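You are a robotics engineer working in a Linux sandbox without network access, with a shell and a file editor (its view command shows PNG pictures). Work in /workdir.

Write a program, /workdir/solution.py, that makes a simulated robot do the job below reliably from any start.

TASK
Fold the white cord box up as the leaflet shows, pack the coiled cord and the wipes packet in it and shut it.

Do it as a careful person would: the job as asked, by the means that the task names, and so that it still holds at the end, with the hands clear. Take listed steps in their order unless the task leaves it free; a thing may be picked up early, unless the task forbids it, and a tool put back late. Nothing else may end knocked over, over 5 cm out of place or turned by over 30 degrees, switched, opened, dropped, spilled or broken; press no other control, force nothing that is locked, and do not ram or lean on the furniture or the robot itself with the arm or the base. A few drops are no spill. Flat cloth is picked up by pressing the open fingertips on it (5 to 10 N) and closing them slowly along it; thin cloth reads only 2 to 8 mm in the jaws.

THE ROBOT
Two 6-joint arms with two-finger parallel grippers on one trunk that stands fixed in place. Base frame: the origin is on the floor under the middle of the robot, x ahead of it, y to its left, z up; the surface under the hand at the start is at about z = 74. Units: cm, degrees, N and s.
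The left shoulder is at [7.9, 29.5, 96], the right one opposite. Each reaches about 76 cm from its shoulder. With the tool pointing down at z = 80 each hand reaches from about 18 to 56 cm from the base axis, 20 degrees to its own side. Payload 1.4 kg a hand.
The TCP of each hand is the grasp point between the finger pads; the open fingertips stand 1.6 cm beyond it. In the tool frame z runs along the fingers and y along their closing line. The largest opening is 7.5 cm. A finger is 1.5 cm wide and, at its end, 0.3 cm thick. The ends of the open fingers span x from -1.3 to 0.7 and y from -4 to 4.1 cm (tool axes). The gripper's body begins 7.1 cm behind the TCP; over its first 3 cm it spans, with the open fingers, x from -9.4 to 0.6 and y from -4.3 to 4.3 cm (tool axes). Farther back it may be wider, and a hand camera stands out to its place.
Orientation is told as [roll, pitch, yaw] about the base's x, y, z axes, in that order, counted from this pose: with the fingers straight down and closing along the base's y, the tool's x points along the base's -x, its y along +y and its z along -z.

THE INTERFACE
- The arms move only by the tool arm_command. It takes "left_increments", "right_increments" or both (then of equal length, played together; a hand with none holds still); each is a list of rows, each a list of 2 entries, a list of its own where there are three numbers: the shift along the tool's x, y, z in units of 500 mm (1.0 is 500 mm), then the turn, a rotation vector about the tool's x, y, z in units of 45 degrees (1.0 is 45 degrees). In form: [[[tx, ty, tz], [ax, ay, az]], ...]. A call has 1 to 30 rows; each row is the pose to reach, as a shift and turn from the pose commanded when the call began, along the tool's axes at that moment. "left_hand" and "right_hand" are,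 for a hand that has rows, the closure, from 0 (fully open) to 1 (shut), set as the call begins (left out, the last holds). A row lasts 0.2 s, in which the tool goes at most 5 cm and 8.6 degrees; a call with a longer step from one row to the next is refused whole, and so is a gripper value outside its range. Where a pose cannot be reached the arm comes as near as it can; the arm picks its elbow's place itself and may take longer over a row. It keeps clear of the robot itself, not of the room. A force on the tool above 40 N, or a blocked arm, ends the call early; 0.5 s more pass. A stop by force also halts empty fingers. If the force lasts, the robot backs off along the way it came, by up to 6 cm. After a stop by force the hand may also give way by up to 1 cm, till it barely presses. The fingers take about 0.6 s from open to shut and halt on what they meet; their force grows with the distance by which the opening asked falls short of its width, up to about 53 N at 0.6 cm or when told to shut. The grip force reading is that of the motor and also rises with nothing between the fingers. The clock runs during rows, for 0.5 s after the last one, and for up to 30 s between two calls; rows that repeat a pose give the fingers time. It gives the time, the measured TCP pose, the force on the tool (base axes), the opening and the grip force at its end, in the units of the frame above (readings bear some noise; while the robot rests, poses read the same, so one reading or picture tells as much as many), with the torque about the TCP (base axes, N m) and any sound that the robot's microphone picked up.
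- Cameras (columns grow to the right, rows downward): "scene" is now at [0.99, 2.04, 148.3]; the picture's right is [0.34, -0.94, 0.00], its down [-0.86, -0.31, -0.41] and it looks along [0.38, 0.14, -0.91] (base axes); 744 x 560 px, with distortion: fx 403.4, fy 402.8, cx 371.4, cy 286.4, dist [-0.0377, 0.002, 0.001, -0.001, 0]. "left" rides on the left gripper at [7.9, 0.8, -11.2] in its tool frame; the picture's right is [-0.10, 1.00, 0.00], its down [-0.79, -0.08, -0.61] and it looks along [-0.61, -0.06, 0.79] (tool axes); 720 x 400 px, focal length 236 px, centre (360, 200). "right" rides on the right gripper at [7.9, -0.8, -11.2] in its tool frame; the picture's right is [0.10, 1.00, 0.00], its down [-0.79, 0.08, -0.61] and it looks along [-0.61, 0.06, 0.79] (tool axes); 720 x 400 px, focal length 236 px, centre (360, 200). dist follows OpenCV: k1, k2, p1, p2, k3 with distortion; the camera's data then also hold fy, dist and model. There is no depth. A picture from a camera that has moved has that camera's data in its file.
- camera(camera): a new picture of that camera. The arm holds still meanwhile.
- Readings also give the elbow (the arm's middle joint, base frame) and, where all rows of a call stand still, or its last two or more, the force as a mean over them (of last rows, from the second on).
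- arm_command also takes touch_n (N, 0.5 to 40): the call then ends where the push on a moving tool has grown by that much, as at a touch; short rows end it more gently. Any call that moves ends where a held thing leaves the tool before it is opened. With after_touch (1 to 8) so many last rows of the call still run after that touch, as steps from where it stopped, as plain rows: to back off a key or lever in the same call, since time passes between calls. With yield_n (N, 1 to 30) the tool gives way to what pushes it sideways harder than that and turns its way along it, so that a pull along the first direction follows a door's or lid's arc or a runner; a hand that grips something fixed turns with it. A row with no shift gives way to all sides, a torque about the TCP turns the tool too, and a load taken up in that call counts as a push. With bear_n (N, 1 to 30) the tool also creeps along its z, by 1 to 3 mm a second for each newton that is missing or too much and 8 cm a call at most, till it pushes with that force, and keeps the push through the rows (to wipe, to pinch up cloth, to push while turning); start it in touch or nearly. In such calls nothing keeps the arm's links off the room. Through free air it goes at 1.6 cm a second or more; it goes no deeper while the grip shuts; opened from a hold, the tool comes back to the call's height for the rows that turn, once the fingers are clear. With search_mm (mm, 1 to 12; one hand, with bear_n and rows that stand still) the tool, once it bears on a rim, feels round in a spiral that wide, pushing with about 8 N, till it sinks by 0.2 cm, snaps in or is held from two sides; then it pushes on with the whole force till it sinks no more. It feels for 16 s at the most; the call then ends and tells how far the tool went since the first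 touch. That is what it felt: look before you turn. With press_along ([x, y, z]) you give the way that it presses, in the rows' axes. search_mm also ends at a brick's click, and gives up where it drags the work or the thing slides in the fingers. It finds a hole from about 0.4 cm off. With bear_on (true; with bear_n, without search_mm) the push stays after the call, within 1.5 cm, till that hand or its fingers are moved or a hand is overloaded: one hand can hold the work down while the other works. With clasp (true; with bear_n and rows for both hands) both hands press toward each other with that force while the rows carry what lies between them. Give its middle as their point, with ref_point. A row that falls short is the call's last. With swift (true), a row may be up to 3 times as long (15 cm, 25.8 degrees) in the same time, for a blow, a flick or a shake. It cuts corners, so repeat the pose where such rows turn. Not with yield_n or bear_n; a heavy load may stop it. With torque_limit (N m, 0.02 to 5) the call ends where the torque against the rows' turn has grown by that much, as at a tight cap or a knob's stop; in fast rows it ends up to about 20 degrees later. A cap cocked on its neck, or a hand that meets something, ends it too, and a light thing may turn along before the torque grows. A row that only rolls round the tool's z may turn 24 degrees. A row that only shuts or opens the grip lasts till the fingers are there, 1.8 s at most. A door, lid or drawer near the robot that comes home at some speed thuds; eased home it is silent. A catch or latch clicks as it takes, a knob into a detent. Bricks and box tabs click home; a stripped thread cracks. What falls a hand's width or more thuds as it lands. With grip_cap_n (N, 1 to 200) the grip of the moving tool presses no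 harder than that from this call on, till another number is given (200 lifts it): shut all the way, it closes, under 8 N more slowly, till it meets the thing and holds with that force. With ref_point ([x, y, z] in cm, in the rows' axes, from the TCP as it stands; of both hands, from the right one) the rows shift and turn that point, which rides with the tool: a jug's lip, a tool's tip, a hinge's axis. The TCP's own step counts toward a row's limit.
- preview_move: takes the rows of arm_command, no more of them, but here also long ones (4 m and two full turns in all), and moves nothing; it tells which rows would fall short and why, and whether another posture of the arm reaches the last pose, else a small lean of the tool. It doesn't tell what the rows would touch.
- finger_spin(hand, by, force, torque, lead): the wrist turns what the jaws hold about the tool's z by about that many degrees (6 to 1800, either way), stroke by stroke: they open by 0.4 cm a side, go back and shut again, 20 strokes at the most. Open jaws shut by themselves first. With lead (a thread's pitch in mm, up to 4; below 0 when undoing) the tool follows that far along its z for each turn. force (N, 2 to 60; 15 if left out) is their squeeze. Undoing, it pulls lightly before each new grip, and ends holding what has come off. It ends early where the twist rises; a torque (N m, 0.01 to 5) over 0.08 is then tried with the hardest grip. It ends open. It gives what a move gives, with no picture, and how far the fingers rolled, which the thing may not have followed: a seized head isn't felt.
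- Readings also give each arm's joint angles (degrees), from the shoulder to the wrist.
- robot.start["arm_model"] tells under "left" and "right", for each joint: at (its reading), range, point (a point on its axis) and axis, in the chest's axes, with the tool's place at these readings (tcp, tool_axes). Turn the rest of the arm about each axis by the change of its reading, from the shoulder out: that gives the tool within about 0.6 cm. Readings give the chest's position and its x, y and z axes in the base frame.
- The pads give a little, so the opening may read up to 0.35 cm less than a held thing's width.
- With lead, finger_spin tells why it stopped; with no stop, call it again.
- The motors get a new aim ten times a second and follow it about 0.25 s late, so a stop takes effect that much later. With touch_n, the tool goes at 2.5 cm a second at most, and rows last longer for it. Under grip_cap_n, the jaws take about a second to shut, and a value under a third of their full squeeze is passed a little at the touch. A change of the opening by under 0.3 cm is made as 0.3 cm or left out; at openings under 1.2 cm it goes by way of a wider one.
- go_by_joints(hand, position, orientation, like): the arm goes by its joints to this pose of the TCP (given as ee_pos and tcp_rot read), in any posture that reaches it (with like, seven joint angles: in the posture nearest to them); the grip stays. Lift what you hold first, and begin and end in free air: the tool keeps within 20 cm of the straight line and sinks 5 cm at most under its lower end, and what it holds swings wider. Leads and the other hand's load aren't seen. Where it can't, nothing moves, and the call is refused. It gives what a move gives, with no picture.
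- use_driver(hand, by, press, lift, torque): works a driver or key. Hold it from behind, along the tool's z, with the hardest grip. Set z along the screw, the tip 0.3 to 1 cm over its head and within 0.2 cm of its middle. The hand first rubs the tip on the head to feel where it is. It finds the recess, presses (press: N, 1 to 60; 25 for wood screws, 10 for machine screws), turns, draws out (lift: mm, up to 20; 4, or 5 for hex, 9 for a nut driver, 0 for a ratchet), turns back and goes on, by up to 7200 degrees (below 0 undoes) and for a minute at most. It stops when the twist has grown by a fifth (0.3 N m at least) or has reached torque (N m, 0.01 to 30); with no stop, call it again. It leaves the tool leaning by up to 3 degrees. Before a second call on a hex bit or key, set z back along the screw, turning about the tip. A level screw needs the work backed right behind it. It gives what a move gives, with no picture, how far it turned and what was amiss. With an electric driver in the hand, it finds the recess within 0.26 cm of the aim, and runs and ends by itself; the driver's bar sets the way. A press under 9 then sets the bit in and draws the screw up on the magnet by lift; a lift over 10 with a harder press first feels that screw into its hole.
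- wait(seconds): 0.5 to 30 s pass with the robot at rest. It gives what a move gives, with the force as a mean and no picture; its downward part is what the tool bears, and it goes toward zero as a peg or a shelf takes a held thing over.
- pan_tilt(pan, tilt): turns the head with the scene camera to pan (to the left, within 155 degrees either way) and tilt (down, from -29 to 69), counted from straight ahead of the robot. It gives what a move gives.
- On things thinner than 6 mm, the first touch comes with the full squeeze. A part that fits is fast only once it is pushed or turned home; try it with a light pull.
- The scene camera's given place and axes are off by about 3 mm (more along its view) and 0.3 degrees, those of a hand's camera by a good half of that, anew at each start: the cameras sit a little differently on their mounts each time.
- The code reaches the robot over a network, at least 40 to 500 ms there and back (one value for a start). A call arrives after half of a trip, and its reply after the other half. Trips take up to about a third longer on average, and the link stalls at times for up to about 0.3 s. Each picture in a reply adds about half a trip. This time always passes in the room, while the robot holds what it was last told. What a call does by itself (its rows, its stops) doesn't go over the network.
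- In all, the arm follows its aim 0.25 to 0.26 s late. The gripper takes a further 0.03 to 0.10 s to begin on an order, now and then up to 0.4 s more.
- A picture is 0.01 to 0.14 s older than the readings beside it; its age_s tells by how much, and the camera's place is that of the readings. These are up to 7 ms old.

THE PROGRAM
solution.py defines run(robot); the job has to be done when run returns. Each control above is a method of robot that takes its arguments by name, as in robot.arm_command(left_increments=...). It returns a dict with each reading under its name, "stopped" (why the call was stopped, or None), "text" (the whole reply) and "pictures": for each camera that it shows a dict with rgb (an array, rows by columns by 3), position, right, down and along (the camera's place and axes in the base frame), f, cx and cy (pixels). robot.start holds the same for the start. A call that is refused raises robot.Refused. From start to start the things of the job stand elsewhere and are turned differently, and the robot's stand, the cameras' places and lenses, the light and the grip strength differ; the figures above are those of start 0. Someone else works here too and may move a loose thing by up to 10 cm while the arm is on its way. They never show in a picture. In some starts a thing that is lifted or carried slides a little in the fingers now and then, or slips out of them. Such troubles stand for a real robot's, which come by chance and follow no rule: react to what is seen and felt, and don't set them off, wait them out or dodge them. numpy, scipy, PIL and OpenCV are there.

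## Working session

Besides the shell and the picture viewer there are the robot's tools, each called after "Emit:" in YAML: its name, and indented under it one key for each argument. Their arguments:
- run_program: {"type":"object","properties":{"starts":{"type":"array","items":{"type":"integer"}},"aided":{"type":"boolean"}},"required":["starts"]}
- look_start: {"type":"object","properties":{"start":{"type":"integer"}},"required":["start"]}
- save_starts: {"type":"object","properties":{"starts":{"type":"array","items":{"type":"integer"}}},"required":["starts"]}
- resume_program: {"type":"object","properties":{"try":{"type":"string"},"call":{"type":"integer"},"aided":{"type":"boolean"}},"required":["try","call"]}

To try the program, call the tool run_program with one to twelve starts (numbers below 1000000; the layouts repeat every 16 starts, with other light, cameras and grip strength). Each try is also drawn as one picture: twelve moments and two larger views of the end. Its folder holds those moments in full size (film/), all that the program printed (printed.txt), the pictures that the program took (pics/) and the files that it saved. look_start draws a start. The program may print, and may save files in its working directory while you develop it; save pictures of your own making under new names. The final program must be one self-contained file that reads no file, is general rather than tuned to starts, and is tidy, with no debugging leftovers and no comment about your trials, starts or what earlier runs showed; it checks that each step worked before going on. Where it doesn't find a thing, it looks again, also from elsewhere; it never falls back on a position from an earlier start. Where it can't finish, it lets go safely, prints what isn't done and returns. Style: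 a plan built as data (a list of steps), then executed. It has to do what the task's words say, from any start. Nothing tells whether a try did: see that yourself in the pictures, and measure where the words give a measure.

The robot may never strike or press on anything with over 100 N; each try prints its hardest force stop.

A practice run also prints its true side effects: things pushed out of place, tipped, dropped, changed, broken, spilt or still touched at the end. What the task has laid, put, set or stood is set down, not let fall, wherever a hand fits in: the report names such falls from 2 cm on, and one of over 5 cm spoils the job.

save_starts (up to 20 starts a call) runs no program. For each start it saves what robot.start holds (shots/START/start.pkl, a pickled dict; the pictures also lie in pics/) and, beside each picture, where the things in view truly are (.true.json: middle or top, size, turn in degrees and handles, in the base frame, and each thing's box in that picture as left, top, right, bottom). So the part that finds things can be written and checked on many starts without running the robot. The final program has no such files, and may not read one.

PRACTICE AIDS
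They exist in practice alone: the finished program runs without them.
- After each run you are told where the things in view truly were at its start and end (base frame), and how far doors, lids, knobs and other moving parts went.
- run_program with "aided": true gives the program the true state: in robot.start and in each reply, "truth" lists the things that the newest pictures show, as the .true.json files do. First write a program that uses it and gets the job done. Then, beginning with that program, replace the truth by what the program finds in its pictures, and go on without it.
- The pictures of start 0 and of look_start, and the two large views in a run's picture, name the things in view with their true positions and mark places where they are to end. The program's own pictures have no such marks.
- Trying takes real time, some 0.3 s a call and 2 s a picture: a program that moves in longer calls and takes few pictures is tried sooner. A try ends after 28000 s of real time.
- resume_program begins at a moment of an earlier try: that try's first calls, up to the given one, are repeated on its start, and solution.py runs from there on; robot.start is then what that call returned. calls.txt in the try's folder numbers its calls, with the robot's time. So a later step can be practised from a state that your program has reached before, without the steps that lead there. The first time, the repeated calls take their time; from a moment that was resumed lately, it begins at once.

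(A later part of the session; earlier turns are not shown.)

Emit:
run_program:
  starts: [16,17,18,20,21,22,23,25,27,28,46,31]
  aided: true

```text
start 16: the program ran to its end; ended at 888 s after 527 calls; force stops 0; side effects: none; picture: runs/073_start16/film.png
truly, at the start (base frame, cm): white cord box middle [41.3, 10.5, 74.1], turned -25.0 degrees; coiled cord middle [23.4, 23.4, 74.8], turned -84.0 degrees; white cord box inside top [41.4, 10.6, 74.3], turned -25.0 degrees; wipes packet middle [29.8, -12.3, 74.8], turned -50.0 degrees; white cord box left lid wing middle [39.7, 30.0, 74.1], turned to 0.0 degrees (shut 90.0, open 0.0); white cord box left back ear middle [35.2, 22.8, 74.1], turned to 0.0 degrees (shut 90.0, open 0.0); white cord box lid middle [48.3, 25.7, 74.1], turned to -0.0 degrees (shut 90.0, open 0.0); white cord box back wall middle [44.9, 18.3, 74.1], turned to -0.0 degrees (shut 90.0, open 0.0); orange patch cord middle [29.3, -41.0, 74.2]; white cord box left side middle [31.5, 15.0, 74.1], turned to -0.0 degrees (shut 90.0, open 0.0); white cord box lid flap middle [51.6, 32.6, 74.1], turned to 0.0 degrees (shut 90.0, open 0.0); blue patch cord middle [28.9, -50.4, 74.2]; orange plug middle [42.9, -38.6, 74.5], turned -90.0 degrees; orange plug middle [42.9, -43.4, 74.5], turned -90.0 degrees; blue plug middle [42.5, -48.0, 74.5], turned -90.0 degrees; white cord box right lid wing middle [57.2, 21.8, 74.1], turned to 0.0 degrees (shut 90.0, open 0.0)
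truly, at the end (base frame, cm): white cord box middle [37.0, -7.9, 74.1], turned 9.0 degrees; coiled cord middle [37.7, 41.6, 74.8], turned -102.0 degrees; white cord box inside top [37.0, -7.8, 74.3], turned 9.0 degrees; wipes packet middle [51.3, -22.5, 74.8], turned 1.0 degrees; orange patch cord middle [29.3, -41.0, 74.2]; white cord box lid flap middle [33.9, 11.0, 86.7], turned to -1.3 degrees (shut 90.0, open 0.0); orange plug middle [42.9, -38.6, 74.5], turned -90.0 degrees; blue patch cord middle [28.9, -50.4, 74.2]; orange plug middle [42.9, -43.4, 74.5], turned -90.0 degrees; blue plug middle [42.5, -48.0, 74.5], turned -90.0 degrees; white cord box wall top middle [37.9, -13.8, 78.9], turned to 80.9 degrees (shut 90.0, open 0.0); white cord box left front ear middle [32.5, -14.7, 76.6], turned to 89.6 degrees (shut 90.0, open 0.0); white cord box front wall middle [38.0, -14.1, 76.5], turned to 89.5 degrees (shut 90.0, open 0.0); blue plug middle [42.5, -52.8, 74.5], turned -90.0 degrees; white cord box inner wall middle [37.9, -13.4, 76.6], turned to 98.1 degrees (shut 90.0, open 0.0); white cord box lid middle [34.7, 5.9, 81.0], turned to 15.4 degrees (shut 90.0, open 0.0)
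truly, parts that move: white cord box left lid wing turns from 90 (shut) to 0 (open) degrees: 0 at the start, 0 to 1.1 on the way, 0.7 at the end; white cord box left back ear turns from 90 (shut) to 0 (open) degrees: 0 at the start, -10.8 to 163.7 on the way, 90.6 at the end; white cord box lid turns from 90 (shut) to 0 (open) degrees: -0 at the start, -0.6 to 35.8 on the way, 15.4 at the end; white cord box back wall turns from 90 (shut) to 0 (open) degrees: -0 at the start, -9.2 to 72.3 on the way, 32.8 at the end; white cord box left side turns from 90 (shut) to 0 (open) degrees: -0 at the start, -0.2 to 139.7 on the way, 88.7 at the end; white cord box lid flap turns from 90 (shut) to 0 (open) degrees: 0 at the start, -1.8 to 3.5 on the way, -1.3 at the end; white cord box right lid wing turns from 90 (shut) to 0 (open) degrees: 0 at the start, -0.1 to 121.8 on the way, 65.8 at the end; white cord box right side turns from 90 (shut) to 0 (open) degrees: -0 at the start, -0 to 136.3 on the way, 88.7 at the end
Could not fold the lid's right wing: a move was cut short: left hand out of reach, approached as far as the arm can: row 26 (row 26: the arm would meet the other arm; short by 0.1 cm and 3.0 degrees).
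  at call 458 Ls89 Lf90 Rf90 F90 T81 I98 D16 | 37.2 -8.0 74.1 y98.3 t0
Could not fold the lid's right wing: a move was cut short: left hand out of reach, approached as far as the arm can: row 17 (row 17: the arm would meet the other arm; short by 0.1 cm and 3.0 degrees).
  at call 478 Ls89 Lf90 Rf90 F90 T81 I98 D16 | 37.1 -8.0 74.1 y98.2 t0
Could not fold the lid's right wing: a move was cut short: left hand out of reach, approached as far as the arm can: row 16 (row 16: the arm would meet the other arm; short by 0.3 cm and 6.0 degrees).
  at call 501 Ls89 Lf90 Rf90 F90 T81 I98 D16 | 37.1 -8.0 74.1 y98.7 t0
Could not fold the lid's right wing: a move was cut short: left hand out of reach, approached as far as the arm can: row 3 (row 3: the arm would meet the other arm; short by 0.2 cm and 5.0 degrees).
  at call 527 Ls89 Lf90 Rf90 F90 T81 I98 D15 | 37.0 -7.9 74.1 y99.4 t0
calls 527 Ls89 Lf90 Rf90 F90 T81 I98 D15 | 37.0 -7.9 74.1 y99.4 t0 C(37.7 41.6 74.8 y-102 t0) W(51.3 -22.5 74.8 y1 t0) [(394, 'click, click')]

start 17: the program ran to its end; ended at 1205 s after 650 calls; force stops 0; side effects: none; picture: runs/073_start17/film.png
truly, at the start (base frame, cm): white cord box middle [40.3, -8.0, 74.1], turned -82.0 degrees; coiled cord middle [55.3, 22.2, 74.8], turned 104.0 degrees; white cord box inside top [40.4, -7.9, 74.3], turned -82.0 degrees; wipes packet middle [39.9, -31.7, 74.8], turned -30.0 degrees; white cord box left front ear middle [30.0, 1.5, 74.1], turned to -0.0 degrees (shut 90.0, open 0.0); white cord box left side middle [38.7, 2.7, 74.1], turned to 0.0 degrees (shut 90.0, open 0.0); white cord box right front ear middle [33.0, -19.8, 74.1], turned to -0.0 degrees (shut 90.0, open 0.0); white cord box wall top middle [29.0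, -9.5, 74.1], turned to -0.0 degrees (shut 90.0, open 0.0); white cord box front wall middle [31.7, -9.2, 74.1], turned to -0.0 degrees (shut 90.0, open 0.0); white cord box inner wall middle [26.4, -9.9, 74.1], turned to -0.0 degrees (shut 90.0, open 0.0); white cord box right side middle [41.8, -18.6, 74.1], turned to -0.0 degrees (shut 90.0, open 0.0); white cord box left back ear middle [47.2, 3.9, 74.1], turned to 0.0 degrees (shut 90.0, open 0.0); white cord box right back ear middle [50.2, -17.4, 74.1], turned to 0.0 degrees (shut 90.0, open 0.0); white cord box back wall middle [48.8, -6.7, 74.1], turned to -0.0 degrees (shut 90.0, open 0.0); orange patch cord middle [39.3, -46.0, 74.2]; white cord box left lid wing middle [55.7, 4.0, 74.1], turned to 0.0 degrees (shut 90.0, open 0.0)
truly, at the end (base frame, cm): white cord box middle [33.6, 4.7, 74.1], turned 2.0 degrees; coiled cord middle [36.2, 5.0, 75.1], turned -14.0 degrees; white cord box inside top [33.5, 4.8, 74.3], turned 2.0 degrees; wipes packet middle [27.4, 4.0, 75.1], turned 92.0 degrees; white cord box lid flap middle [32.9, 23.5, 86.2], turned to 52.6 degrees (shut 90.0, open 0.0); white cord box left lid wing middle [25.2, 17.9, 82.2], turned to 91.8 degrees (shut 90.0, open 0.0); white cord box lid middle [33.0, 19.1, 80.7], turned to -0.1 degrees (shut 90.0, open 0.0); white cord box right lid wing middle [41.0, 18.5, 82.2], turned to 88.6 degrees (shut 90.0, open 0.0); orange patch cord middle [39.3, -46.0, 74.2]; white cord box back wall middle [33.3, 12.8, 75.6], turned to 38.8 degrees (shut 90.0, open 0.0); blue patch cord middle [38.9, -55.4, 74.2]; white cord box left back ear middle [27.6, 10.3, 76.5], turned to 91.0 degrees (shut 90.0, open 0.0); orange plug middle [52.9, -43.6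, 74.5], turned -90.0 degrees; white cord box right back ear middle [39.1, 10.8, 76.6], turned to 89.5 degrees (shut 90.0, open 0.0); orange plug middle [52.9, -48.4, 74.5], turned -90.0 degrees; blue plug middle [52.5, -53.0, 74.5], turned -90.0 degrees
truly, parts that move: white cord box left front ear turns from 90 (shut) to 0 (open) degrees: -0 at the start, -6.9 to 163.8 on the way, 89.6 at the end; white cord box left side turns from 90 (shut) to 0 (open) degrees: 0 at the start, -0.2 to 137.9 on the way, 89.9 at the end; white cord box right front ear turns from 90 (shut) to 0 (open) degrees: -0 at the start, -8.3 to 156.8 on the way, 89.6 at the end; white cord box wall top turns from 90 (shut) to 0 (open) degrees: -0 at the start, -0 to 97.5 on the way, 81.1 at the end; white cord box front wall turns from 90 (shut) to 0 (open) degrees: -0 at the start, -0 to 92.9 on the way, 89.5 at the end; white cord box inner wall turns from 90 (shut) to 0 (open) degrees: -0 at the start, -0 to 109.5 on the way, 97.9 at the end; white cord box right side turns from 90 (shut) to 0 (open) degrees: -0 at the start, -0 to 138.5 on the way, 88.8 at the end; white cord box left back ear turns from 90 (shut) to 0 (open) degrees: 0 at the start, -6.9 to 164.8 on the way, 91 at the end
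Could not fold the lid's left wing: a move was cut short: left hand out of reach, approached as far as the arm can: row 1 (row 1: the arm would meet the robot's body; short by 0.5 cm and 1.0 degrees).
  at call 492 Ls89 Lf90 Rf90 F90 T81 I98 D-2 Rw89 P-5 | 37.7 -6.7 74.1 y98.9 t0
Could not pack the wipes: the wipes did not end in the box.
  at call 603 Lb91 Rb90 B39 Lw92 Rw89 P53 | 33.7 4.5 74.1 y90.0 t0
Could not pack the wipes: the box is not to be seen.
  at call 638 Ls90 Lb91 Rb90 B39 Lw92 Rw89 P53 | 33.6 4.7 74.1 y92.3 t0
Could not pack the wipes: the wipes no longer lie there.
  at call 650 Lb91 Rb90 B39 Lw92 Rw89 P53 | 33.6 4.7 74.1 y92.8 t0
calls 650 Lb91 Rb90 B39 Lw92 Rw89 P53 | 33.6 4.7 74.1 y92.8 t0 C(36.2 5.0 75.1 y-14 t0) W(27.4 4.0 75.1 y92 t0) [(397, 'click, click')]

start 18: the program ran to its end; ended at 180 s after 138 calls; force stops 0; side effects: none; picture: runs/073_start18/film.png
truly, at the start (base frame, cm): white cord box middle [28.9, -1.9, 74.1], turned -56.0 degrees; coiled cord middle [34.3, 25.5, 74.8], turned -40.0 degrees; white cord box inside top [29.0, -1.8, 74.3], turned -56.0 degrees; wipes packet middle [48.9, -13.5, 74.8], turned -96.0 degrees; orange patch cord middle [29.3, -41.0, 74.2]; blue patch cord middle [28.9, -50.4, 74.2]; white cord box left back ear middle [30.1, 11.8, 74.1], turned to 0.0 degrees (shut 90.0, open 0.0); white cord box left lid wing middle [37.7, 15.6, 74.1], turned to 0.0 degrees (shut 90.0, open 0.0); white cord box left side middle [22.9, 7.1, 74.1], turned to 0.0 degrees (shut 90.0, open 0.0); white cord box back wall middle [36.1, 2.9, 74.1], turned to -0.0 degrees (shut 90.0, open 0.0); blue plug middle [42.5, -48.0, 74.5], turned -90.0 degrees; orange plug middle [42.9, -43.4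, 74.5], turned -90.0 degrees; white cord box lid middle [42.8, 7.4, 74.1], turned to -0.0 degrees (shut 90.0, open 0.0); orange plug middle [42.9, -38.6, 74.5], turned -90.0 degrees; blue plug middle [42.5, -52.8, 74.5], turned -90.0 degrees; teal plug middle [42.9, -57.4, 74.5], turned -90.0 degrees
truly, at the end (base frame, cm): white cord box middle [27.2, -2.1, 74.1], turned -58.0 degrees; coiled cord middle [46.5, 40.5, 74.8], turned -104.0 degrees; white cord box inside top [27.4, -2.0, 74.3], turned -58.0 degrees; wipes packet middle [52.4, -22.8, 74.8], turned -179.0 degrees; orange patch cord middle [29.3, -41.0, 74.2]; orange plug middle [42.9, -38.6, 74.5], turned -90.0 degrees; blue patch cord middle [28.9, -50.4, 74.2]; orange plug middle [42.9, -43.4, 74.5], turned -90.0 degrees; blue plug middle [42.5, -48.0, 74.5], turned -90.0 degrees; white cord box left lid wing middle [36.5, 15.1, 74.2], turned to 0.0 degrees (shut 90.0, open 0.0); white cord box right front ear middle [25.4, -15.9, 74.2], turned to 0.3 degrees (shut 90.0, open 0.0); blue plug middle [42.5, -52.8, 74.5], turned -90.0 degrees; white cord box left back ear middle [28.8, 11.6, 74.2], turned to -0.0 degrees (shut 90.0, open 0.0); white cord box right side middle [32.9, -11.2, 74.2], turned to 0.3 degrees (shut 90.0, open 0.0); teal plug middle [42.9, -57.4, 74.5], turned -90.0 degrees; light source middle [56.8, -51.0, 78.6], turned -90.0 degrees
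truly, parts that move: white cord box left back ear turns from 90 (shut) to 0 (open) degrees: 0 at the start, 0 to 0 on the way, -0 at the end; white cord box left lid wing turns from 90 (shut) to 0 (open) degrees: 0 at the start, 0 to 0 on the way, 0 at the end; white cord box left side turns from 90 (shut) to 0 (open) degrees: 0 at the start, 0 to 1.3 on the way, 1.1 at the end; white cord box back wall turns from 90 (shut) to 0 (open) degrees: -0 at the start, -0.5 to -0 on the way, 0 at the end; white cord box lid turns from 90 (shut) to 0 (open) degrees: -0 at the start, -0 to 0.2 on the way, 0 at the end; white cord box right front ear turns from 90 (shut) to 0 (open) degrees: -0 at the start, -0.1 to 0.3 on the way, 0.3 at the end; white cord box right side turns from 90 (shut) to 0 (open) degrees: -0 at the start, -0 to 0.4 on the way, 0.3 at the end; white cord box right back ear turns from 90 (shut) to 0 (open) degrees: 0 at the start, 0 to 0 on the way, 0 at the end
Could not gauge the left hand in steep poses: a move was cut short: stopped in row 13 (left hand): the arm was blocked (hand on something outside); the commanded pose is now the measured one.
  at call 104  | 28.5 -1.9 74.2 y33.1 t0
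Could not gauge the left hand in steep poses: a move was cut short: stopped in row 12 (left hand): the arm was blocked (hand on something outside); the commanded pose is now the measured one.
  at call 116  | 28.1 -1.9 74.2 y32.4 t0
Could not gauge the left hand in steep poses: a move was cut short: stopped in row 13 (left hand): the arm was blocked (hand on something outside); the commanded pose is now the measured one.
  at call 127  | 27.7 -2.1 74.2 y32.4 t0
Could not gauge the left hand in steep poses: a move was cut short: stopped in row 12 (left hand): the arm was blocked (hand on something outside); the commanded pose is now the measured one.
  at call 138  | 27.2 -2.1 74.1 y32.1 t0
calls 138  | 27.2 -2.1 74.1 y32.1 t0 C(46.5 40.5 74.8 y-104 t0) W(52.4 -22.8 74.8 y-179 t0) None

start 20: the program ran to its end; ended at 933 s after 498 calls; force stops 1, the hardest at 40 N; side effects: none; picture: runs/073_start20/film.png
truly, at the start (base frame, cm): white cord box middle [37.6, 4.7, 74.1], turned -91.0 degrees; coiled cord middle [48.0, 26.0, 74.8], turned 103.0 degrees; white cord box inside top [37.8, 4.7, 74.3], turned -91.0 degrees; wipes packet middle [33.4, -21.0, 74.8], turned 142.0 degrees; white cord box left front ear middle [28.9, 15.5, 74.1], turned to -0.0 degrees (shut 90.0, open 0.0); white cord box left side middle [37.7, 15.5, 74.1], turned to -0.0 degrees (shut 90.0, open 0.0); white cord box front wall middle [29.0, 4.8, 74.1], turned to -0.0 degrees (shut 90.0, open 0.0); white cord box wall top middle [26.3, 4.8, 74.1], turned to -0.0 degrees (shut 90.0, open 0.0); white cord box inner wall middle [23.6, 4.8, 74.1], turned to 0.0 degrees (shut 90.0, open 0.0); white cord box right front ear middle [28.6, -6.0, 74.1], turned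 to -0.0 degrees (shut 90.0, open 0.0); white cord box left back ear middle [46.3, 15.4, 74.1], turned to 0.0 degrees (shut 90.0, open 0.0); white cord box back wall middle [46.2, 4.6, 74.1], turned to -0.0 degrees (shut 90.0, open 0.0); white cord box right side middle [37.5, -6.1, 74.1], turned to -0.0 degrees (shut 90.0, open 0.0); white cord box left lid wing middle [54.7, 14.2, 74.1], turned to 0.0 degrees (shut 90.0, open 0.0); white cord box right back ear middle [46.0, -6.1, 74.1], turned to 0.0 degrees (shut 90.0, open 0.0); white cord box lid middle [54.3, 4.5, 74.1], turned to -0.0 degrees (shut 90.0, open 0.0)
truly, at the end (base frame, cm): white cord box middle [37.2, -8.4, 74.1], turned 9.0 degrees; coiled cord middle [46.9, 39.8, 74.8], turned 74.0 degrees; white cord box inside top [37.1, -8.3, 74.3], turned 9.0 degrees; wipes packet middle [52.4, -22.7, 74.8], turned 180.0 degrees; orange patch cord middle [34.3, -41.0, 74.2]; white cord box lid flap middle [33.5, 14.0, 80.9], turned to 1.2 degrees (shut 90.0, open 0.0); blue patch cord middle [33.9, -50.4, 74.2]; white cord box wall top middle [38.1, -14.3, 78.9], turned to 83.2 degrees (shut 90.0, open 0.0); white cord box left front ear middle [32.7, -15.2, 76.6], turned to 89.6 degrees (shut 90.0, open 0.0); orange plug middle [47.9, -38.6, 74.5], turned -90.0 degrees; orange plug middle [47.9, -43.4, 74.5], turned -90.0 degrees; white cord box front wall middle [38.2, -14.6, 76.5], turned to 89.4 degrees (shut 90.0, open 0.0); white cord box inner wall middle [38.1, -13.9, 76.6], turned to 95.9 degrees (shut 90.0, open 0.0); blue plug middle [47.5, -48.0, 74.5], turned -90.0 degrees; white cord box left side middle [28.8, -9.8, 76.5], turned to 88.8 degrees (shut 90.0, open 0.0); blue plug middle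 [47.5, -52.8, 74.5], turned -90.0 degrees
truly, parts that move: white cord box left front ear turns from 90 (shut) to 0 (open) degrees: -0 at the start, -9 to 162.9 on the way, 89.6 at the end; white cord box left side turns from 90 (shut) to 0 (open) degrees: -0 at the start, -0.2 to 138.9 on the way, 88.8 at the end; white cord box front wall turns from 90 (shut) to 0 (open) degrees: -0 at the start, -0 to 92.3 on the way, 89.4 at the end; white cord box wall top turns from 90 (shut) to 0 (open) degrees: -0 at the start, -0 to 105.4 on the way, 83.2 at the end; white cord box inner wall turns from 90 (shut) to 0 (open) degrees: 0 at the start, 0 to 109.4 on the way, 95.9 at the end; white cord box right front ear turns from 90 (shut) to 0 (open) degrees: -0 at the start, -8.3 to 156.5 on the way, 89.6 at the end; white cord box left back ear turns from 90 (shut) to 0 (open) degrees: 0 at the start, -9 to 163 on the way, 90.6 at the end; white cord box back wall turns from 90 (shut) to 0 (open) degrees: -0 at the start, -9 to 10.9 on the way, 3.9 at the end
Could not fold in the left front ear: a move was cut short: stopped in row 3 (left hand): the force on the tool passed its limit at 40 N (the readings are from after the stop); the commanded pose is now the measured one.
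  at call 267 Lf4 | 33.2 -1.8 74.1 y0.0 t0
Could not raise the back wall and the lid: the back wall rests at 2 degrees.
  at call 445 Ls89 Lf90 F89 T82 I97 D22 | 37.6 -8.1 74.1 y98.2 t0
Could not raise the back wall and the lid: the back wall rests at 3 degrees.
  at call 472 Ls89 Lf90 F89 T83 I96 | 37.6 -8.2 74.1 y98.7 t0
Could not raise the back wall and the lid: the back wall rests at 4 degrees.
  at call 498 Ls89 Lf90 Rf90 F89 T83 I96 | 37.2 -8.4 74.1 y99.4 t0
calls 498 Ls89 Lf90 Rf90 F89 T83 I96 | 37.2 -8.4 74.1 y99.4 t0 C(46.9 39.8 74.8 y74 t0) W(52.4 -22.7 74.8 y180 t0) [(400, 'click, click')]

start 21: the program ran to its end; ended at 1188 s after 671 calls; force stops 0; side effects: none; picture: runs/073_start21/film.png
truly, at the start (base frame, cm): white cord box middle [32.9, 7.2, 74.1], turned -84.0 degrees; coiled cord middle [30.1, 31.1, 74.8], turned 142.0 degrees; white cord box inside top [33.0, 7.2, 74.3], turned -84.0 degrees; wipes packet middle [37.2, -19.1, 74.8], turned -38.0 degrees; white cord box right side middle [34.0, -3.5, 74.1], turned to -0.0 degrees (shut 90.0, open 0.0); white cord box left side middle [31.7, 17.9, 74.1], turned to -0.0 degrees (shut 90.0, open 0.0); white cord box right front ear middle [25.2, -4.5, 74.1], turned to -0.0 degrees (shut 90.0, open 0.0); white cord box left back ear middle [40.2, 18.8, 74.1], turned to 0.0 degrees (shut 90.0, open 0.0); white cord box right back ear middle [42.5, -2.6, 74.1], turned to 0.0 degrees (shut 90.0, open 0.0); white cord box left front ear middle [22.9, 16.9, 74.1], turned to -0.0 degrees (shut 90.0, open 0.0); white cord box front wall middle [24.3, 6.2, 74.1], turned to -0.0 degrees (shut 90.0, open 0.0); white cord box back wall middle [41.4, 8.1, 74.1], turned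 to -0.0 degrees (shut 90.0, open 0.0); white cord box left lid wing middle [48.7, 18.6, 74.1], turned to 0.0 degrees (shut 90.0, open 0.0); white cord box wall top middle [21.6, 6.0, 74.1], turned to -0.0 degrees (shut 90.0, open 0.0); white cord box inner wall middle [19.0, 5.7, 74.1], turned to 0.0 degrees (shut 90.0, open 0.0); white cord box right lid wing middle [50.8, -0.7, 74.1], turned to 0.0 degrees (shut 90.0, open 0.0)
truly, at the end (base frame, cm): coiled cord middle [36.1, 3.8, 75.1], turned -14.0 degrees; white cord box inside top [33.3, 3.9, 74.3], turned 0.0 degrees; wipes packet middle [28.3, 3.5, 75.1], turned 90.0 degrees; orange patch cord middle [29.3, -31.0, 74.2]; blue patch cord middle [28.9, -40.4, 74.2]; blue plug middle [42.5, -38.0, 74.5], turned -90.0 degrees; orange plug middle [42.9, -33.4, 74.5], turned -90.0 degrees; orange plug middle [42.9, -28.6, 74.5], turned -90.0 degrees; blue plug middle [42.5, -42.8, 74.5], turned -90.0 degrees; teal plug middle [42.9, -47.4, 74.5], turned -90.0 degrees; light source middle [56.8, -41.0, 78.6], turned -90.0 degrees; white cord box back wall middle [33.3, 10.1, 76.5], turned to 87.5 degrees (shut 90.0, open 0.0); white cord box lid middle [33.3, 4.4, 78.6], turned to 94.7 degrees (shut 90.0, open 0.0); green plug middle [42.5, -61.6, 74.5], turned -90.0 degrees; white cord box left lid wing middle [25.3, 4.2, 76.9], turned to 89.6 degrees (shut 90.0, open 0.0); white cord box wall top middle [33.3, -2.3, 78.9], turned to 80.6 degrees (shut 90.0, open 0.0)
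truly, parts that move: white cord box right side turns from 90 (shut) to 0 (open) degrees: -0 at the start, -0 to 138.5 on the way, 89.8 at the end; white cord box left side turns from 90 (shut) to 0 (open) degrees: -0 at the start, -0.2 to 139.4 on the way, 89.8 at the end; white cord box right front ear turns from 90 (shut) to 0 (open) degrees: -0 at the start, -8.3 to 155.6 on the way, 89.6 at the end; white cord box left back ear turns from 90 (shut) to 0 (open) degrees: 0 at the start, -10.1 to 162.7 on the way, 89.3 at the end; white cord box right back ear turns from 90 (shut) to 0 (open) degrees: 0 at the start, -8.3 to 158.6 on the way, 89.3 at the end; white cord box left front ear turns from 90 (shut) to 0 (open) degrees: -0 at the start, -10.1 to 163.3 on the way, 89.6 at the end; white cord box front wall turns from 90 (shut) to 0 (open) degrees: -0 at the start, -0 to 92.9 on the way, 89.5 at the end; white cord box back wall turns from 90 (shut) to 0 (open) degrees: -0 at the start, -11.2 to 90.5 on the way, 87.5 at the end
Could not fold the lid's left wing: a move was cut short: left hand out of reach, approached as far as the arm can: row 2 (row 2: the arm would meet the robot's body; short by 1.0 cm and 0.0 degrees).
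  at call 472 Lf90 F90 T80 I98 D-2 P-4 | 37.5 -6.7 74.1 y98.3 t0
Could not fold the lid's left wing: a move was cut short: left hand out of reach, approached as far as the arm can: row 2 (row 2: the arm would meet the robot's body; short by 1.1 cm and 0.0 degrees).
  at call 492 Lf90 F90 T80 I98 D-2 P-4 | 37.5 -6.7 74.1 y98.3 t0
The box is folded, packed and shut.
calls 671 B88 D95 Lw90 | 33.3 3.7 74.1 y90.0 t0 C(36.1 3.8 75.1 y-14 t0) W(28.3 3.5 75.1 y90 t0) [(385, 'click, click')]

start 22: the program ran to its end; ended at 1092 s after 621 calls; force stops 0; side effects: cord box roll is still touched; picture: runs/073_start22/film.png
truly, at the start (base frame, cm): white cord box middle [44.5, -0.5, 74.1], turned -84.0 degrees; coiled cord middle [49.0, 23.4, 74.8], turned -87.0 degrees; white cord box inside top [44.7, -0.5, 74.3], turned -84.0 degrees; wipes packet middle [49.2, -22.5, 74.8], turned 90.0 degrees; white cord box left front ear middle [34.6, 9.2, 74.1], turned to -0.0 degrees (shut 90.0, open 0.0); white cord box inner wall middle [30.6, -2.1, 74.1], turned to -0.0 degrees (shut 90.0, open 0.0); white cord box wall top middle [33.3, -1.8, 74.1], turned to -0.0 degrees (shut 90.0, open 0.0); white cord box front wall middle [35.9, -1.5, 74.1], turned to -0.0 degrees (shut 90.0, open 0.0); white cord box left side middle [43.3, 10.2, 74.1], turned to 0.0 degrees (shut 90.0, open 0.0); orange patch cord middle [44.3, -46.0, 74.2]; blue patch cord middle [43.9, -55.4, 74.2]; white cord box right front ear middle [36.9, -12.2, 74.1], turned to -0.0 degrees (shut 90.0, open 0.0); white cord box left back ear middle [51.9, 11.1, 74.1], turned to 0.0 degrees (shut 90.0, open 0.0); white cord box right side middle [45.7, -11.2, 74.1], turned to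 0.0 degrees (shut 90.0, open 0.0); white cord box back wall middle [53.1, 0.4, 74.1], turned to -0.0 degrees (shut 90.0, open 0.0); orange plug middle [57.9, -48.4, 74.5], turned -90.0 degrees
truly, at the end (base frame, cm): white cord box middle [38.4, 7.5, 74.1], turned 0.0 degrees; coiled cord middle [41.0, 7.4, 75.1], turned 159.0 degrees; white cord box inside top [38.4, 7.7, 74.3], turned 0.0 degrees; wipes packet middle [33.3, 6.7, 75.1], turned 89.0 degrees; white cord box wall top middle [38.4, 1.6, 78.9], turned to 83.1 degrees (shut 90.0, open 0.0); white cord box front wall middle [38.4, 1.2, 76.5], turned to 89.4 degrees (shut 90.0, open 0.0); white cord box inner wall middle [38.4, 2.0, 76.6], turned to 96.0 degrees (shut 90.0, open 0.0); white cord box left side middle [30.0, 7.6, 76.5], turned to 88.9 degrees (shut 90.0, open 0.0); white cord box right front ear middle [43.9, 1.6, 76.6], turned to 89.6 degrees (shut 90.0, open 0.0); white cord box lid flap middle [38.5, 26.7, 85.9], turned to 52.2 degrees (shut 90.0, open 0.0); white cord box left back ear middle [32.6, 13.5, 76.5], turned to 90.4 degrees (shut 90.0, open 0.0); white cord box right side middle [46.8, 7.5, 76.5], turned to 88.9 degrees (shut 90.0, open 0.0); white cord box back wall middle [38.4, 15.7, 75.6], turned to 38.0 degrees (shut 90.0, open 0.0); white cord box right back ear middle [44.2, 13.5, 76.5], turned to 88.4 degrees (shut 90.0, open 0.0); white cord box left lid wing middle [30.5, 21.3, 82.1], turned to 90.1 degrees (shut 90.0, open 0.0); white cord box lid middle [38.4, 22.1, 80.5], turned to -0.8 degrees (shut 90.0, open 0.0)
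truly, parts that move: white cord box left front ear turns from 90 (shut) to 0 (open) degrees: -0 at the start, -12.7 to 163.3 on the way, 89.6 at the end; white cord box inner wall turns from 90 (shut) to 0 (open) degrees: -0 at the start, -0 to 108.5 on the way, 96 at the end; white cord box wall top turns from 90 (shut) to 0 (open) degrees: -0 at the start, -0 to 97.6 on the way, 83.1 at the end; white cord box front wall turns from 90 (shut) to 0 (open) degrees: -0 at the start, -0.3 to 92.8 on the way, 89.4 at the end; white cord box left side turns from 90 (shut) to 0 (open) degrees: 0 at the start, -0.2 to 140.6 on the way, 88.9 at the end; white cord box right front ear turns from 90 (shut) to 0 (open) degrees: -0 at the start, -8 to 156.8 on the way, 89.6 at the end; white cord box left back ear turns from 90 (shut) to 0 (open) degrees: 0 at the start, -12.7 to 163.2 on the way, 90.4 at the end; white cord box right side turns from 90 (shut) to 0 (open) degrees: 0 at the start, 0 to 138.4 on the way, 88.9 at the end
Could not fold the lid's left wing: a move was cut short: left hand out of reach, approached as far as the arm can: row 1 (row 1: the arm would meet the robot's body; short by 0.6 cm and 1.0 degrees).
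  at call 461 Ls89 Lf90 Rf90 F89 T82 I97 D-2 Rw90 P-5 | 38.4 -7.1 74.1 y97.7 t0
Could not fold the lid's left wing: a move was cut short: left hand out of reach, approached as far as the arm can: row 1 (row 1: the arm would meet the robot's body; short by 0.5 cm and 1.0 degrees).
  at call 478 Ls89 Lf90 Rf90 F89 T82 I97 D-2 Rw90 P-5 | 38.4 -7.1 74.1 y97.7 t0
Could not shut the lid: a move was cut short: stopped in row 9 (left hand): the arm was blocked; the commanded pose is now the measured one.
Could not let go: a move was cut short: stopped in row 2 (left hand): the arm was blocked; the commanded pose is now the measured one.
Could not let go: the left arm cannot reach [34.5 35.8 95.7].
Could not let go: the left arm cannot reach [34.6 35.5 94.9].
Could not let go: the left arm cannot reach [34.6 35.5 94.9].
  at call 606 Ls89 Rs89 Rf90 Lb90 Rb88 F89 T83 I96 Lw90 Rw89 P52 | 38.4 7.5 74.1 y89.7 t0
Could not shut the lid: a move was cut short: stopped in row 3 (left hand): the arm was blocked; the commanded pose is now the measured one.
Could not let go: the left arm cannot reach [34.8 35.1 93.4].
Could not let go: the left arm cannot reach [34.8 35.2 93.9].
Could not let go: the left arm cannot reach [34.8 35.2 93.9].
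Could not let go: the left arm cannot reach [34.7 35.2 93.9].
  at call 621 Ls89 Rs89 Rf90 Lb90 Rb88 F89 T83 I96 B38 Lw90 P52 | 38.4 7.5 74.1 y89.8 t0
calls 621 Ls89 Rs89 Rf90 Lb90 Rb88 F89 T83 I96 B38 Lw90 P52 | 38.4 7.5 74.1 y89.8 t0 C(41.0 7.4 75.1 y159 t0) W(33.3 6.7 75.1 y89 t0) [(368, 'click, click')]

start 23: the program ran to its end; ended at 897 s after 511 calls; force stops 0; side effects: none; picture: runs/073_start23/film.png
truly, at the start (base frame, cm): white cord box middle [37.6, 4.3, 74.1], turned -90.0 degrees; coiled cord middle [31.8, 30.9, 74.8], turned -27.0 degrees; white cord box inside top [37.8, 4.3, 74.3], turned -90.0 degrees; wipes packet middle [41.3, -20.2, 74.8], turned -118.0 degrees; white cord box right front ear middle [28.8, -6.5, 74.1], turned to -0.0 degrees (shut 90.0, open 0.0); white cord box left front ear middle [28.7, 15.0, 74.1], turned to -0.0 degrees (shut 90.0, open 0.0); white cord box wall top middle [26.3, 4.2, 74.1], turned to -0.0 degrees (shut 90.0, open 0.0); white cord box left side middle [37.6, 15.0, 74.1], turned to -0.0 degrees (shut 90.0, open 0.0); white cord box front wall middle [29.0, 4.2, 74.1], turned to -0.0 degrees (shut 90.0, open 0.0); white cord box inner wall middle [23.6, 4.2, 74.1], turned to 0.0 degrees (shut 90.0, open 0.0); white cord box right side middle [37.6, -6.5, 74.1], turned to -0.0 degrees (shut 90.0, open 0.0); white cord box left back ear middle [46.1, 15.0, 74.1], turned to 0.0 degrees (shut 90.0, open 0.0); white cord box right back ear middle [46.2, -6.5, 74.1], turned to 0.0 degrees (shut 90.0, open 0.0); white cord box back wall middle [46.2, 4.3, 74.1], turned to -0.0 degrees (shut 90.0, open 0.0); white cord box left lid wing middle [54.6, 14.0, 74.1], turned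 to 0.0 degrees (shut 90.0, open 0.0); white cord box right lid wing middle [54.6, -5.4, 74.1], turned to 0.0 degrees (shut 90.0, open 0.0)
truly, at the end (base frame, cm): white cord box middle [37.3, -6.8, 74.1], turned 8.0 degrees; coiled cord middle [46.7, 41.3, 74.8], turned -99.0 degrees; white cord box inside top [37.3, -6.7, 74.3], turned 8.0 degrees; wipes packet middle [54.2, -18.4, 74.8], turned 180.0 degrees; orange patch cord middle [34.3, -36.0, 74.2]; white cord box lid flap middle [34.5, 12.5, 86.5], turned to -3.3 degrees (shut 90.0, open 0.0); blue patch cord middle [33.9, -45.4, 74.2]; orange plug middle [47.9, -33.6, 74.5], turned -90.0 degrees; orange plug middle [47.9, -38.4, 74.5], turned -90.0 degrees; white cord box wall top middle [38.2, -12.7, 78.9], turned to 81.8 degrees (shut 90.0, open 0.0); white cord box left front ear middle [32.7, -13.5, 76.6], turned to 89.6 degrees (shut 90.0, open 0.0); blue plug middle [47.5, -43.0, 74.5], turned -90.0 degrees; white cord box front wall middle [38.2, -13.1, 76.5], turned to 89.4 degrees (shut 90.0, open 0.0); white cord box inner wall middle [38.1, -12.3, 76.6], turned to 97.2 degrees (shut 90.0, open 0.0); blue plug middle [47.5, -47.8, 74.5], turned -90.0 degrees; white cord box lid middle [35.3, 6.9, 81.4], turned to -1.5 degrees (shut 90.0, open 0.0)
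truly, parts that move: white cord box right front ear turns from 90 (shut) to 0 (open) degrees: -0 at the start, -8.4 to 158.9 on the way, 89.6 at the end; white cord box left front ear turns from 90 (shut) to 0 (open) degrees: -0 at the start, -8.1 to 163.6 on the way, 89.6 at the end; white cord box wall top turns from 90 (shut) to 0 (open) degrees: -0 at the start, -0 to 97.6 on the way, 81.8 at the end; white cord box left side turns from 90 (shut) to 0 (open) degrees: -0 at the start, -0.2 to 138.4 on the way, 88.8 at the end; white cord box front wall turns from 90 (shut) to 0 (open) degrees: -0 at the start, -0 to 92.9 on the way, 89.4 at the end; white cord box inner wall turns from 90 (shut) to 0 (open) degrees: 0 at the start, 0 to 109.6 on the way, 97.2 at the end; white cord box right side turns from 90 (shut) to 0 (open) degrees: -0 at the start, -0 to 138.5 on the way, 88.8 at the end; white cord box left back ear turns from 90 (shut) to 0 (open) degrees: 0 at the start, -8 to 163.4 on the way, 90.3 at the end
Could not fold the lid's left wing: a move was cut short: left hand out of reach, approached as far as the arm can: row 1 (row 1: the arm would meet the robot's body; short by 0.5 cm and 1.0 degrees).
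  at call 475 Ls89 Lf90 F89 T82 I97 Rw89 P-3 | 37.3 -6.8 74.1 y98.7 t0
Could not fold the lid's left wing: a move was cut short: left hand out of reach, approached as far as the arm can: row 1 (row 1: the arm would meet the robot's body; short by 0.3 cm and 0.0 degrees).
  at call 493 Ls89 Lf90 F89 T82 I97 Rw89 P-3 | 37.3 -6.8 74.1 y98.7 t0
Could not fold the lid's left wing: the left arm cannot follow the fold.
  at call 502 Ls89 Lf90 Rf90 F89 T82 I97 Rw89 P-3 | 37.3 -6.8 74.1 y98.7 t0
Could not fold the lid's left wing: the left arm cannot follow the fold.
  at call 511 Lf90 Rf90 F89 T82 I97 Rw89 P-3 | 37.3 -6.8 74.1 y98.3 t0
calls 511 Lf90 Rf90 F89 T82 I97 Rw89 P-3 | 37.3 -6.8 74.1 y98.3 t0 C(46.7 41.3 74.8 y-99 t0) W(54.2 -18.4 74.8 y180 t0) [(386, 'click, click')]

start 25: the program ran to its end; ended at 843 s after 476 calls; force stops 0; side effects: none; picture: runs/073_start25/film.png
truly, at the start (base frame, cm): white cord box middle [29.4, 15.6, 74.1], turned -108.0 degrees; coiled cord middle [49.0, 33.3, 74.8], turned -151.0 degrees; white cord box inside top [29.6, 15.5, 74.3], turned -108.0 degrees; wipes packet middle [22.5, -16.3, 74.8], turned -30.0 degrees; white cord box right side middle [26.0, 5.4, 74.1], turned to 0.0 degrees (shut 90.0, open 0.0); white cord box right back ear middle [34.1, 2.7, 74.1], turned to 0.0 degrees (shut 90.0, open 0.0); white cord box left side middle [32.8, 25.8, 74.1], turned to -0.0 degrees (shut 90.0, open 0.0); white cord box left front ear middle [24.4, 28.6, 74.1], turned to -0.0 degrees (shut 90.0, open 0.0); white cord box right front ear middle [17.6, 8.2, 74.1], turned to -0.0 degrees (shut 90.0, open 0.0); white cord box left back ear middle [40.9, 23.1, 74.1], turned to 0.0 degrees (shut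 90.0, open 0.0); white cord box right lid wing middle [42.5, 1.0, 74.1], turned to 0.0 degrees (shut 90.0, open 0.0); white cord box back wall middle [37.6, 12.8, 74.1], turned to -0.0 degrees (shut 90.0, open 0.0); white cord box front wall middle [21.2, 18.3, 74.1], turned to -0.0 degrees (shut 90.0, open 0.0); white cord box wall top middle [18.7, 19.1, 74.1], turned to -0.0 degrees (shut 90.0, open 0.0); white cord box inner wall middle [16.1, 20.0, 74.1], turned to -0.0 degrees (shut 90.0, open 0.0); white cord box lid middle [45.3, 10.3, 74.1], turned to -0.0 degrees (shut 90.0, open 0.0)
truly, at the end (base frame, cm): white cord box middle [36.4, -7.3, 74.1], turned 9.0 degrees; coiled cord middle [45.9, 39.9, 74.8], turned -112.0 degrees; white cord box inside top [36.4, -7.2, 74.3], turned 9.0 degrees; wipes packet middle [51.2, -14.8, 74.8], turned 0.0 degrees; orange patch cord middle [29.3, -31.0, 74.2]; blue patch cord middle [28.9, -40.4, 74.2]; white cord box lid flap middle [33.3, 12.0, 86.4], turned to -3.5 degrees (shut 90.0, open 0.0); blue plug middle [42.5, -38.0, 74.5], turned -90.0 degrees; orange plug middle [42.9, -33.4, 74.5], turned -90.0 degrees; blue plug middle [42.5, -42.8, 74.5], turned -90.0 degrees; orange plug middle [42.9, -28.6, 74.5], turned -90.0 degrees; teal plug middle [42.9, -47.4, 74.5], turned -90.0 degrees; white cord box wall top middle [37.4, -13.2, 78.9], turned to 81.2 degrees (shut 90.0, open 0.0); white cord box left front ear middle [31.9, -14.1, 76.6], turned to 89.6 degrees (shut 90.0, open 0.0); white cord box front wall middle [37.4, -13.5, 76.5], turned to 89.4 degrees (shut 90.0, open 0.0); white cord box inner wall middle [37.3, -12.8, 76.6], turned to 97.9 degrees (shut 90.0, open 0.0)
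truly, parts that move: white cord box right side turns from 90 (shut) to 0 (open) degrees: 0 at the start, 0 to 139.6 on the way, 88.8 at the end; white cord box right back ear turns from 90 (shut) to 0 (open) degrees: 0 at the start, -10.7 to 164.5 on the way, 90 at the end; white cord box left side turns from 90 (shut) to 0 (open) degrees: -0 at the start, -0.1 to 139.5 on the way, 88.8 at the end; white cord box left front ear turns from 90 (shut) to 0 (open) degrees: -0 at the start, -10.4 to 164.7 on the way, 89.6 at the end; white cord box right front ear turns from 90 (shut) to 0 (open) degrees: -0 at the start, -10.7 to 151.8 on the way, 89.6 at the end; white cord box left back ear turns from 90 (shut) to 0 (open) degrees: 0 at the start, -10.4 to 162.2 on the way, 90 at the end; white cord box right lid wing turns from 90 (shut) to 0 (open) degrees: 0 at the start, -0.6 to 149.5 on the way, 89.1 at the end; white cord box back wall turns from 90 (shut) to 0 (open) degrees: -0 at the start, -9.1 to 90.5 on the way, 44.3 at the end
Could not fold the lid's left wing: the left arm cannot follow the fold.
  at call 449 Lf90 Rf90 F89 T81 I98 D-2 P-4 | 36.4 -7.3 74.1 y99.2 t0
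Could not fold the lid's left wing: the left arm cannot follow the fold.
  at call 458 Lf90 F89 T81 I98 D-2 P-4 | 36.4 -7.3 74.1 y99.2 t0
Could not fold the lid's left wing: the left arm cannot follow the fold.
  at call 467 Lf90 Rf90 F89 T81 I98 D-2 P-4 | 36.4 -7.3 74.1 y99.2 t0
Could not fold the lid's left wing: the left arm cannot follow the fold.
  at call 476 Lf90 F89 T81 I98 D-2 P-4 | 36.4 -7.3 74.1 y99.2 t0
calls 476 Lf90 F89 T81 I98 D-2 P-4 | 36.4 -7.3 74.1 y99.2 t0 C(45.9 39.9 74.8 y-112 t0) W(51.2 -14.8 74.8 y0 t0) [(364, 'click, click')]

start 27: the program ran to its end; ended at 1040 s after 498 calls; force stops 0; side effects: none; picture: runs/073_start27/film.png
truly, at the start (base frame, cm): white cord box middle [29.5, -6.8, 74.1], turned -79.0 degrees; coiled cord middle [46.8, 16.6, 74.8], turned 171.0 degrees; white cord box inside top [29.6, -6.8, 74.3], turned -79.0 degrees; wipes packet middle [26.5, -30.4, 74.8], turned 140.0 degrees; white cord box left side middle [27.3, 3.8, 74.1], turned to 0.0 degrees (shut 90.0, open 0.0); white cord box left front ear middle [18.7, 2.0, 74.1], turned to -0.0 degrees (shut 90.0, open 0.0); white cord box left back ear middle [35.7, 5.4, 74.1], turned to 0.0 degrees (shut 90.0, open 0.0); white cord box front wall middle [21.0, -8.5, 74.1], turned to -0.0 degrees (shut 90.0, open 0.0); white cord box back wall middle [37.9, -5.1, 74.1], turned to -0.0 degrees (shut 90.0, open 0.0); white cord box right side middle [31.6, -17.3, 74.1], turned to -0.0 degrees (shut 90.0, open 0.0); white cord box wall top middle [18.4, -9.0, 74.1], turned to -0.0 degrees (shut 90.0, open 0.0); white cord box right front ear middle [22.9, -19.1, 74.1], turned to -0.0 degrees (shut 90.0, open 0.0); white cord box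 left lid wing middle [44.2, 6.1, 74.1], turned to 0.0 degrees (shut 90.0, open 0.0); white cord box inner wall middle [15.8, -9.6, 74.1], turned to -0.0 degrees (shut 90.0, open 0.0); white cord box right back ear middle [40.0, -15.6, 74.1], turned to 0.0 degrees (shut 90.0, open 0.0); white cord box lid middle [45.9, -3.5, 74.1], turned to -0.0 degrees (shut 90.0, open 0.0)
truly, at the end (base frame, cm): white cord box middle [37.3, -7.6, 74.1], turned 8.0 degrees; coiled cord middle [46.8, 40.7, 74.8], turned 73.0 degrees; white cord box inside top [37.3, -7.4, 74.3], turned 8.0 degrees; wipes packet middle [53.0, -22.1, 74.8], turned -180.0 degrees; white cord box lid flap middle [34.7, 11.4, 86.8], turned to -3.3 degrees (shut 90.0, open 0.0); orange patch cord middle [29.3, -46.0, 74.2]; orange plug middle [42.9, -43.6, 74.5], turned -90.0 degrees; white cord box wall top middle [38.1, -13.5, 78.9], turned to 80.7 degrees (shut 90.0, open 0.0); white cord box left front ear middle [32.7, -14.2, 76.6], turned to 89.6 degrees (shut 90.0, open 0.0); orange plug middle [42.9, -48.4, 74.5], turned -90.0 degrees; blue patch cord middle [28.9, -55.4, 74.2]; white cord box front wall middle [38.2, -13.8, 76.5], turned to 89.5 degrees (shut 90.0, open 0.0); white cord box inner wall middle [38.1, -13.1, 76.6], turned to 98.3 degrees (shut 90.0, open 0.0); blue plug middle [42.5, -53.0, 74.5], turned -90.0 degrees; white cord box lid middle [35.4, 6.1, 81.4], turned to 3.9 degrees (shut 90.0, open 0.0); white cord box left lid wing middle [25.8, 4.9, 81.6], turned to 0.8 degrees (shut 90.0, open 0.0)
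truly, parts that move: white cord box left side turns from 90 (shut) to 0 (open) degrees: 0 at the start, -0.2 to 141.3 on the way, 88.7 at the end; white cord box left front ear turns from 90 (shut) to 0 (open) degrees: -0 at the start, -14.1 to 163.8 on the way, 89.6 at the end; white cord box left back ear turns from 90 (shut) to 0 (open) degrees: 0 at the start, -14.1 to 162.8 on the way, 90.9 at the end; white cord box front wall turns from 90 (shut) to 0 (open) degrees: -0 at the start, -0 to 92.2 on the way, 89.5 at the end; white cord box back wall turns from 90 (shut) to 0 (open) degrees: -0 at the start, -8.9 to 87 on the way, 41.9 at the end; white cord box right side turns from 90 (shut) to 0 (open) degrees: -0 at the start, -0 to 138.1 on the way, 88.7 at the end; white cord box wall top turns from 90 (shut) to 0 (open) degrees: -0 at the start, -0 to 97.4 on the way, 80.7 at the end; white cord box right front ear turns from 90 (shut) to 0 (open) degrees: -0 at the start, -7.4 to 157.6 on the way, 89.6 at the end
Could not fold the lid's left wing: a move was cut short: left hand out of reach, approached as far as the arm can: row 2 (row 2: the arm would meet the robot's body; short by 0.8 cm and 0.0 degrees).
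  at call 462 Ls89 Lf90 Rf90 F90 T81 I98 D4 Rw89 P-3 | 37.3 -7.6 74.1 y97.7 t0
Could not fold the lid's left wing: a move was cut short: left hand out of reach, approached as far as the arm can: row 2 (row 2: the arm would meet the robot's body; short by 0.9 cm and 0.0 degrees).
  at call 480 Ls89 Lf90 Rf90 F90 T81 I98 D4 Rw89 P-3 | 37.3 -7.6 74.1 y97.7 t0
Could not fold the lid's left wing: the left arm cannot follow the fold.
  at call 489 Ls89 Lf90 Rf90 F90 T81 I98 D4 Rw89 P-3 | 37.3 -7.6 74.1 y97.7 t0
Could not fold the lid's left wing: the left arm cannot follow the fold.
  at call 498 Ls89 Lf90 Rf90 F90 T81 I98 D4 Rw89 P-3 | 37.3 -7.6 74.1 y97.7 t0
calls 498 Ls89 Lf90 Rf90 F90 T81 I98 D4 Rw89 P-3 | 37.3 -7.6 74.1 y97.7 t0 C(46.8 40.7 74.8 y73 t0) W(53.0 -22.1 74.8 y-180 t0) [(371, 'click, click')]

start 28: the program ran to its end; ended at 1018 s after 508 calls; force stops 0; side effects: none; picture: runs/073_start28/film.png
truly, at the start (base frame, cm): white cord box middle [33.0, 5.1, 74.1], turned -98.0 degrees; coiled cord middle [42.6, 23.3, 74.8], turned 98.0 degrees; white cord box inside top [33.1, 5.1, 74.3], turned -98.0 degrees; wipes packet middle [34.7, -21.9, 74.8], turned 41.0 degrees; white cord box right front ear middle [22.7, -4.3, 74.1], turned to -0.0 degrees (shut 90.0, open 0.0); white cord box right side middle [31.5, -5.6, 74.1], turned to 0.0 degrees (shut 90.0, open 0.0); white cord box left side middle [34.5, 15.8, 74.1], turned to 0.0 degrees (shut 90.0, open 0.0); white cord box left front ear middle [25.7, 17.0, 74.1], turned to -0.0 degrees (shut 90.0, open 0.0); white cord box front wall middle [24.4, 6.3, 74.1], turned to -0.0 degrees (shut 90.0, open 0.0); white cord box right back ear middle [40.0, -6.7, 74.1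], turned to 0.0 degrees (shut 90.0, open 0.0); white cord box wall top middle [21.8, 6.7, 74.1], turned to -0.0 degrees (shut 90.0, open 0.0); white cord box inner wall middle [19.2, 7.0, 74.1], turned to -0.0 degrees (shut 90.0, open 0.0); white cord box left back ear middle [43.0, 14.5, 74.1], turned to 0.0 degrees (shut 90.0, open 0.0); white cord box back wall middle [41.5, 3.9, 74.1], turned to -0.0 degrees (shut 90.0, open 0.0); white cord box right lid wing middle [48.5, -6.9, 74.1], turned to 0.0 degrees (shut 90.0, open 0.0); white cord box left lid wing middle [51.2, 12.3, 74.1], turned to 0.0 degrees (shut 90.0, open 0.0)
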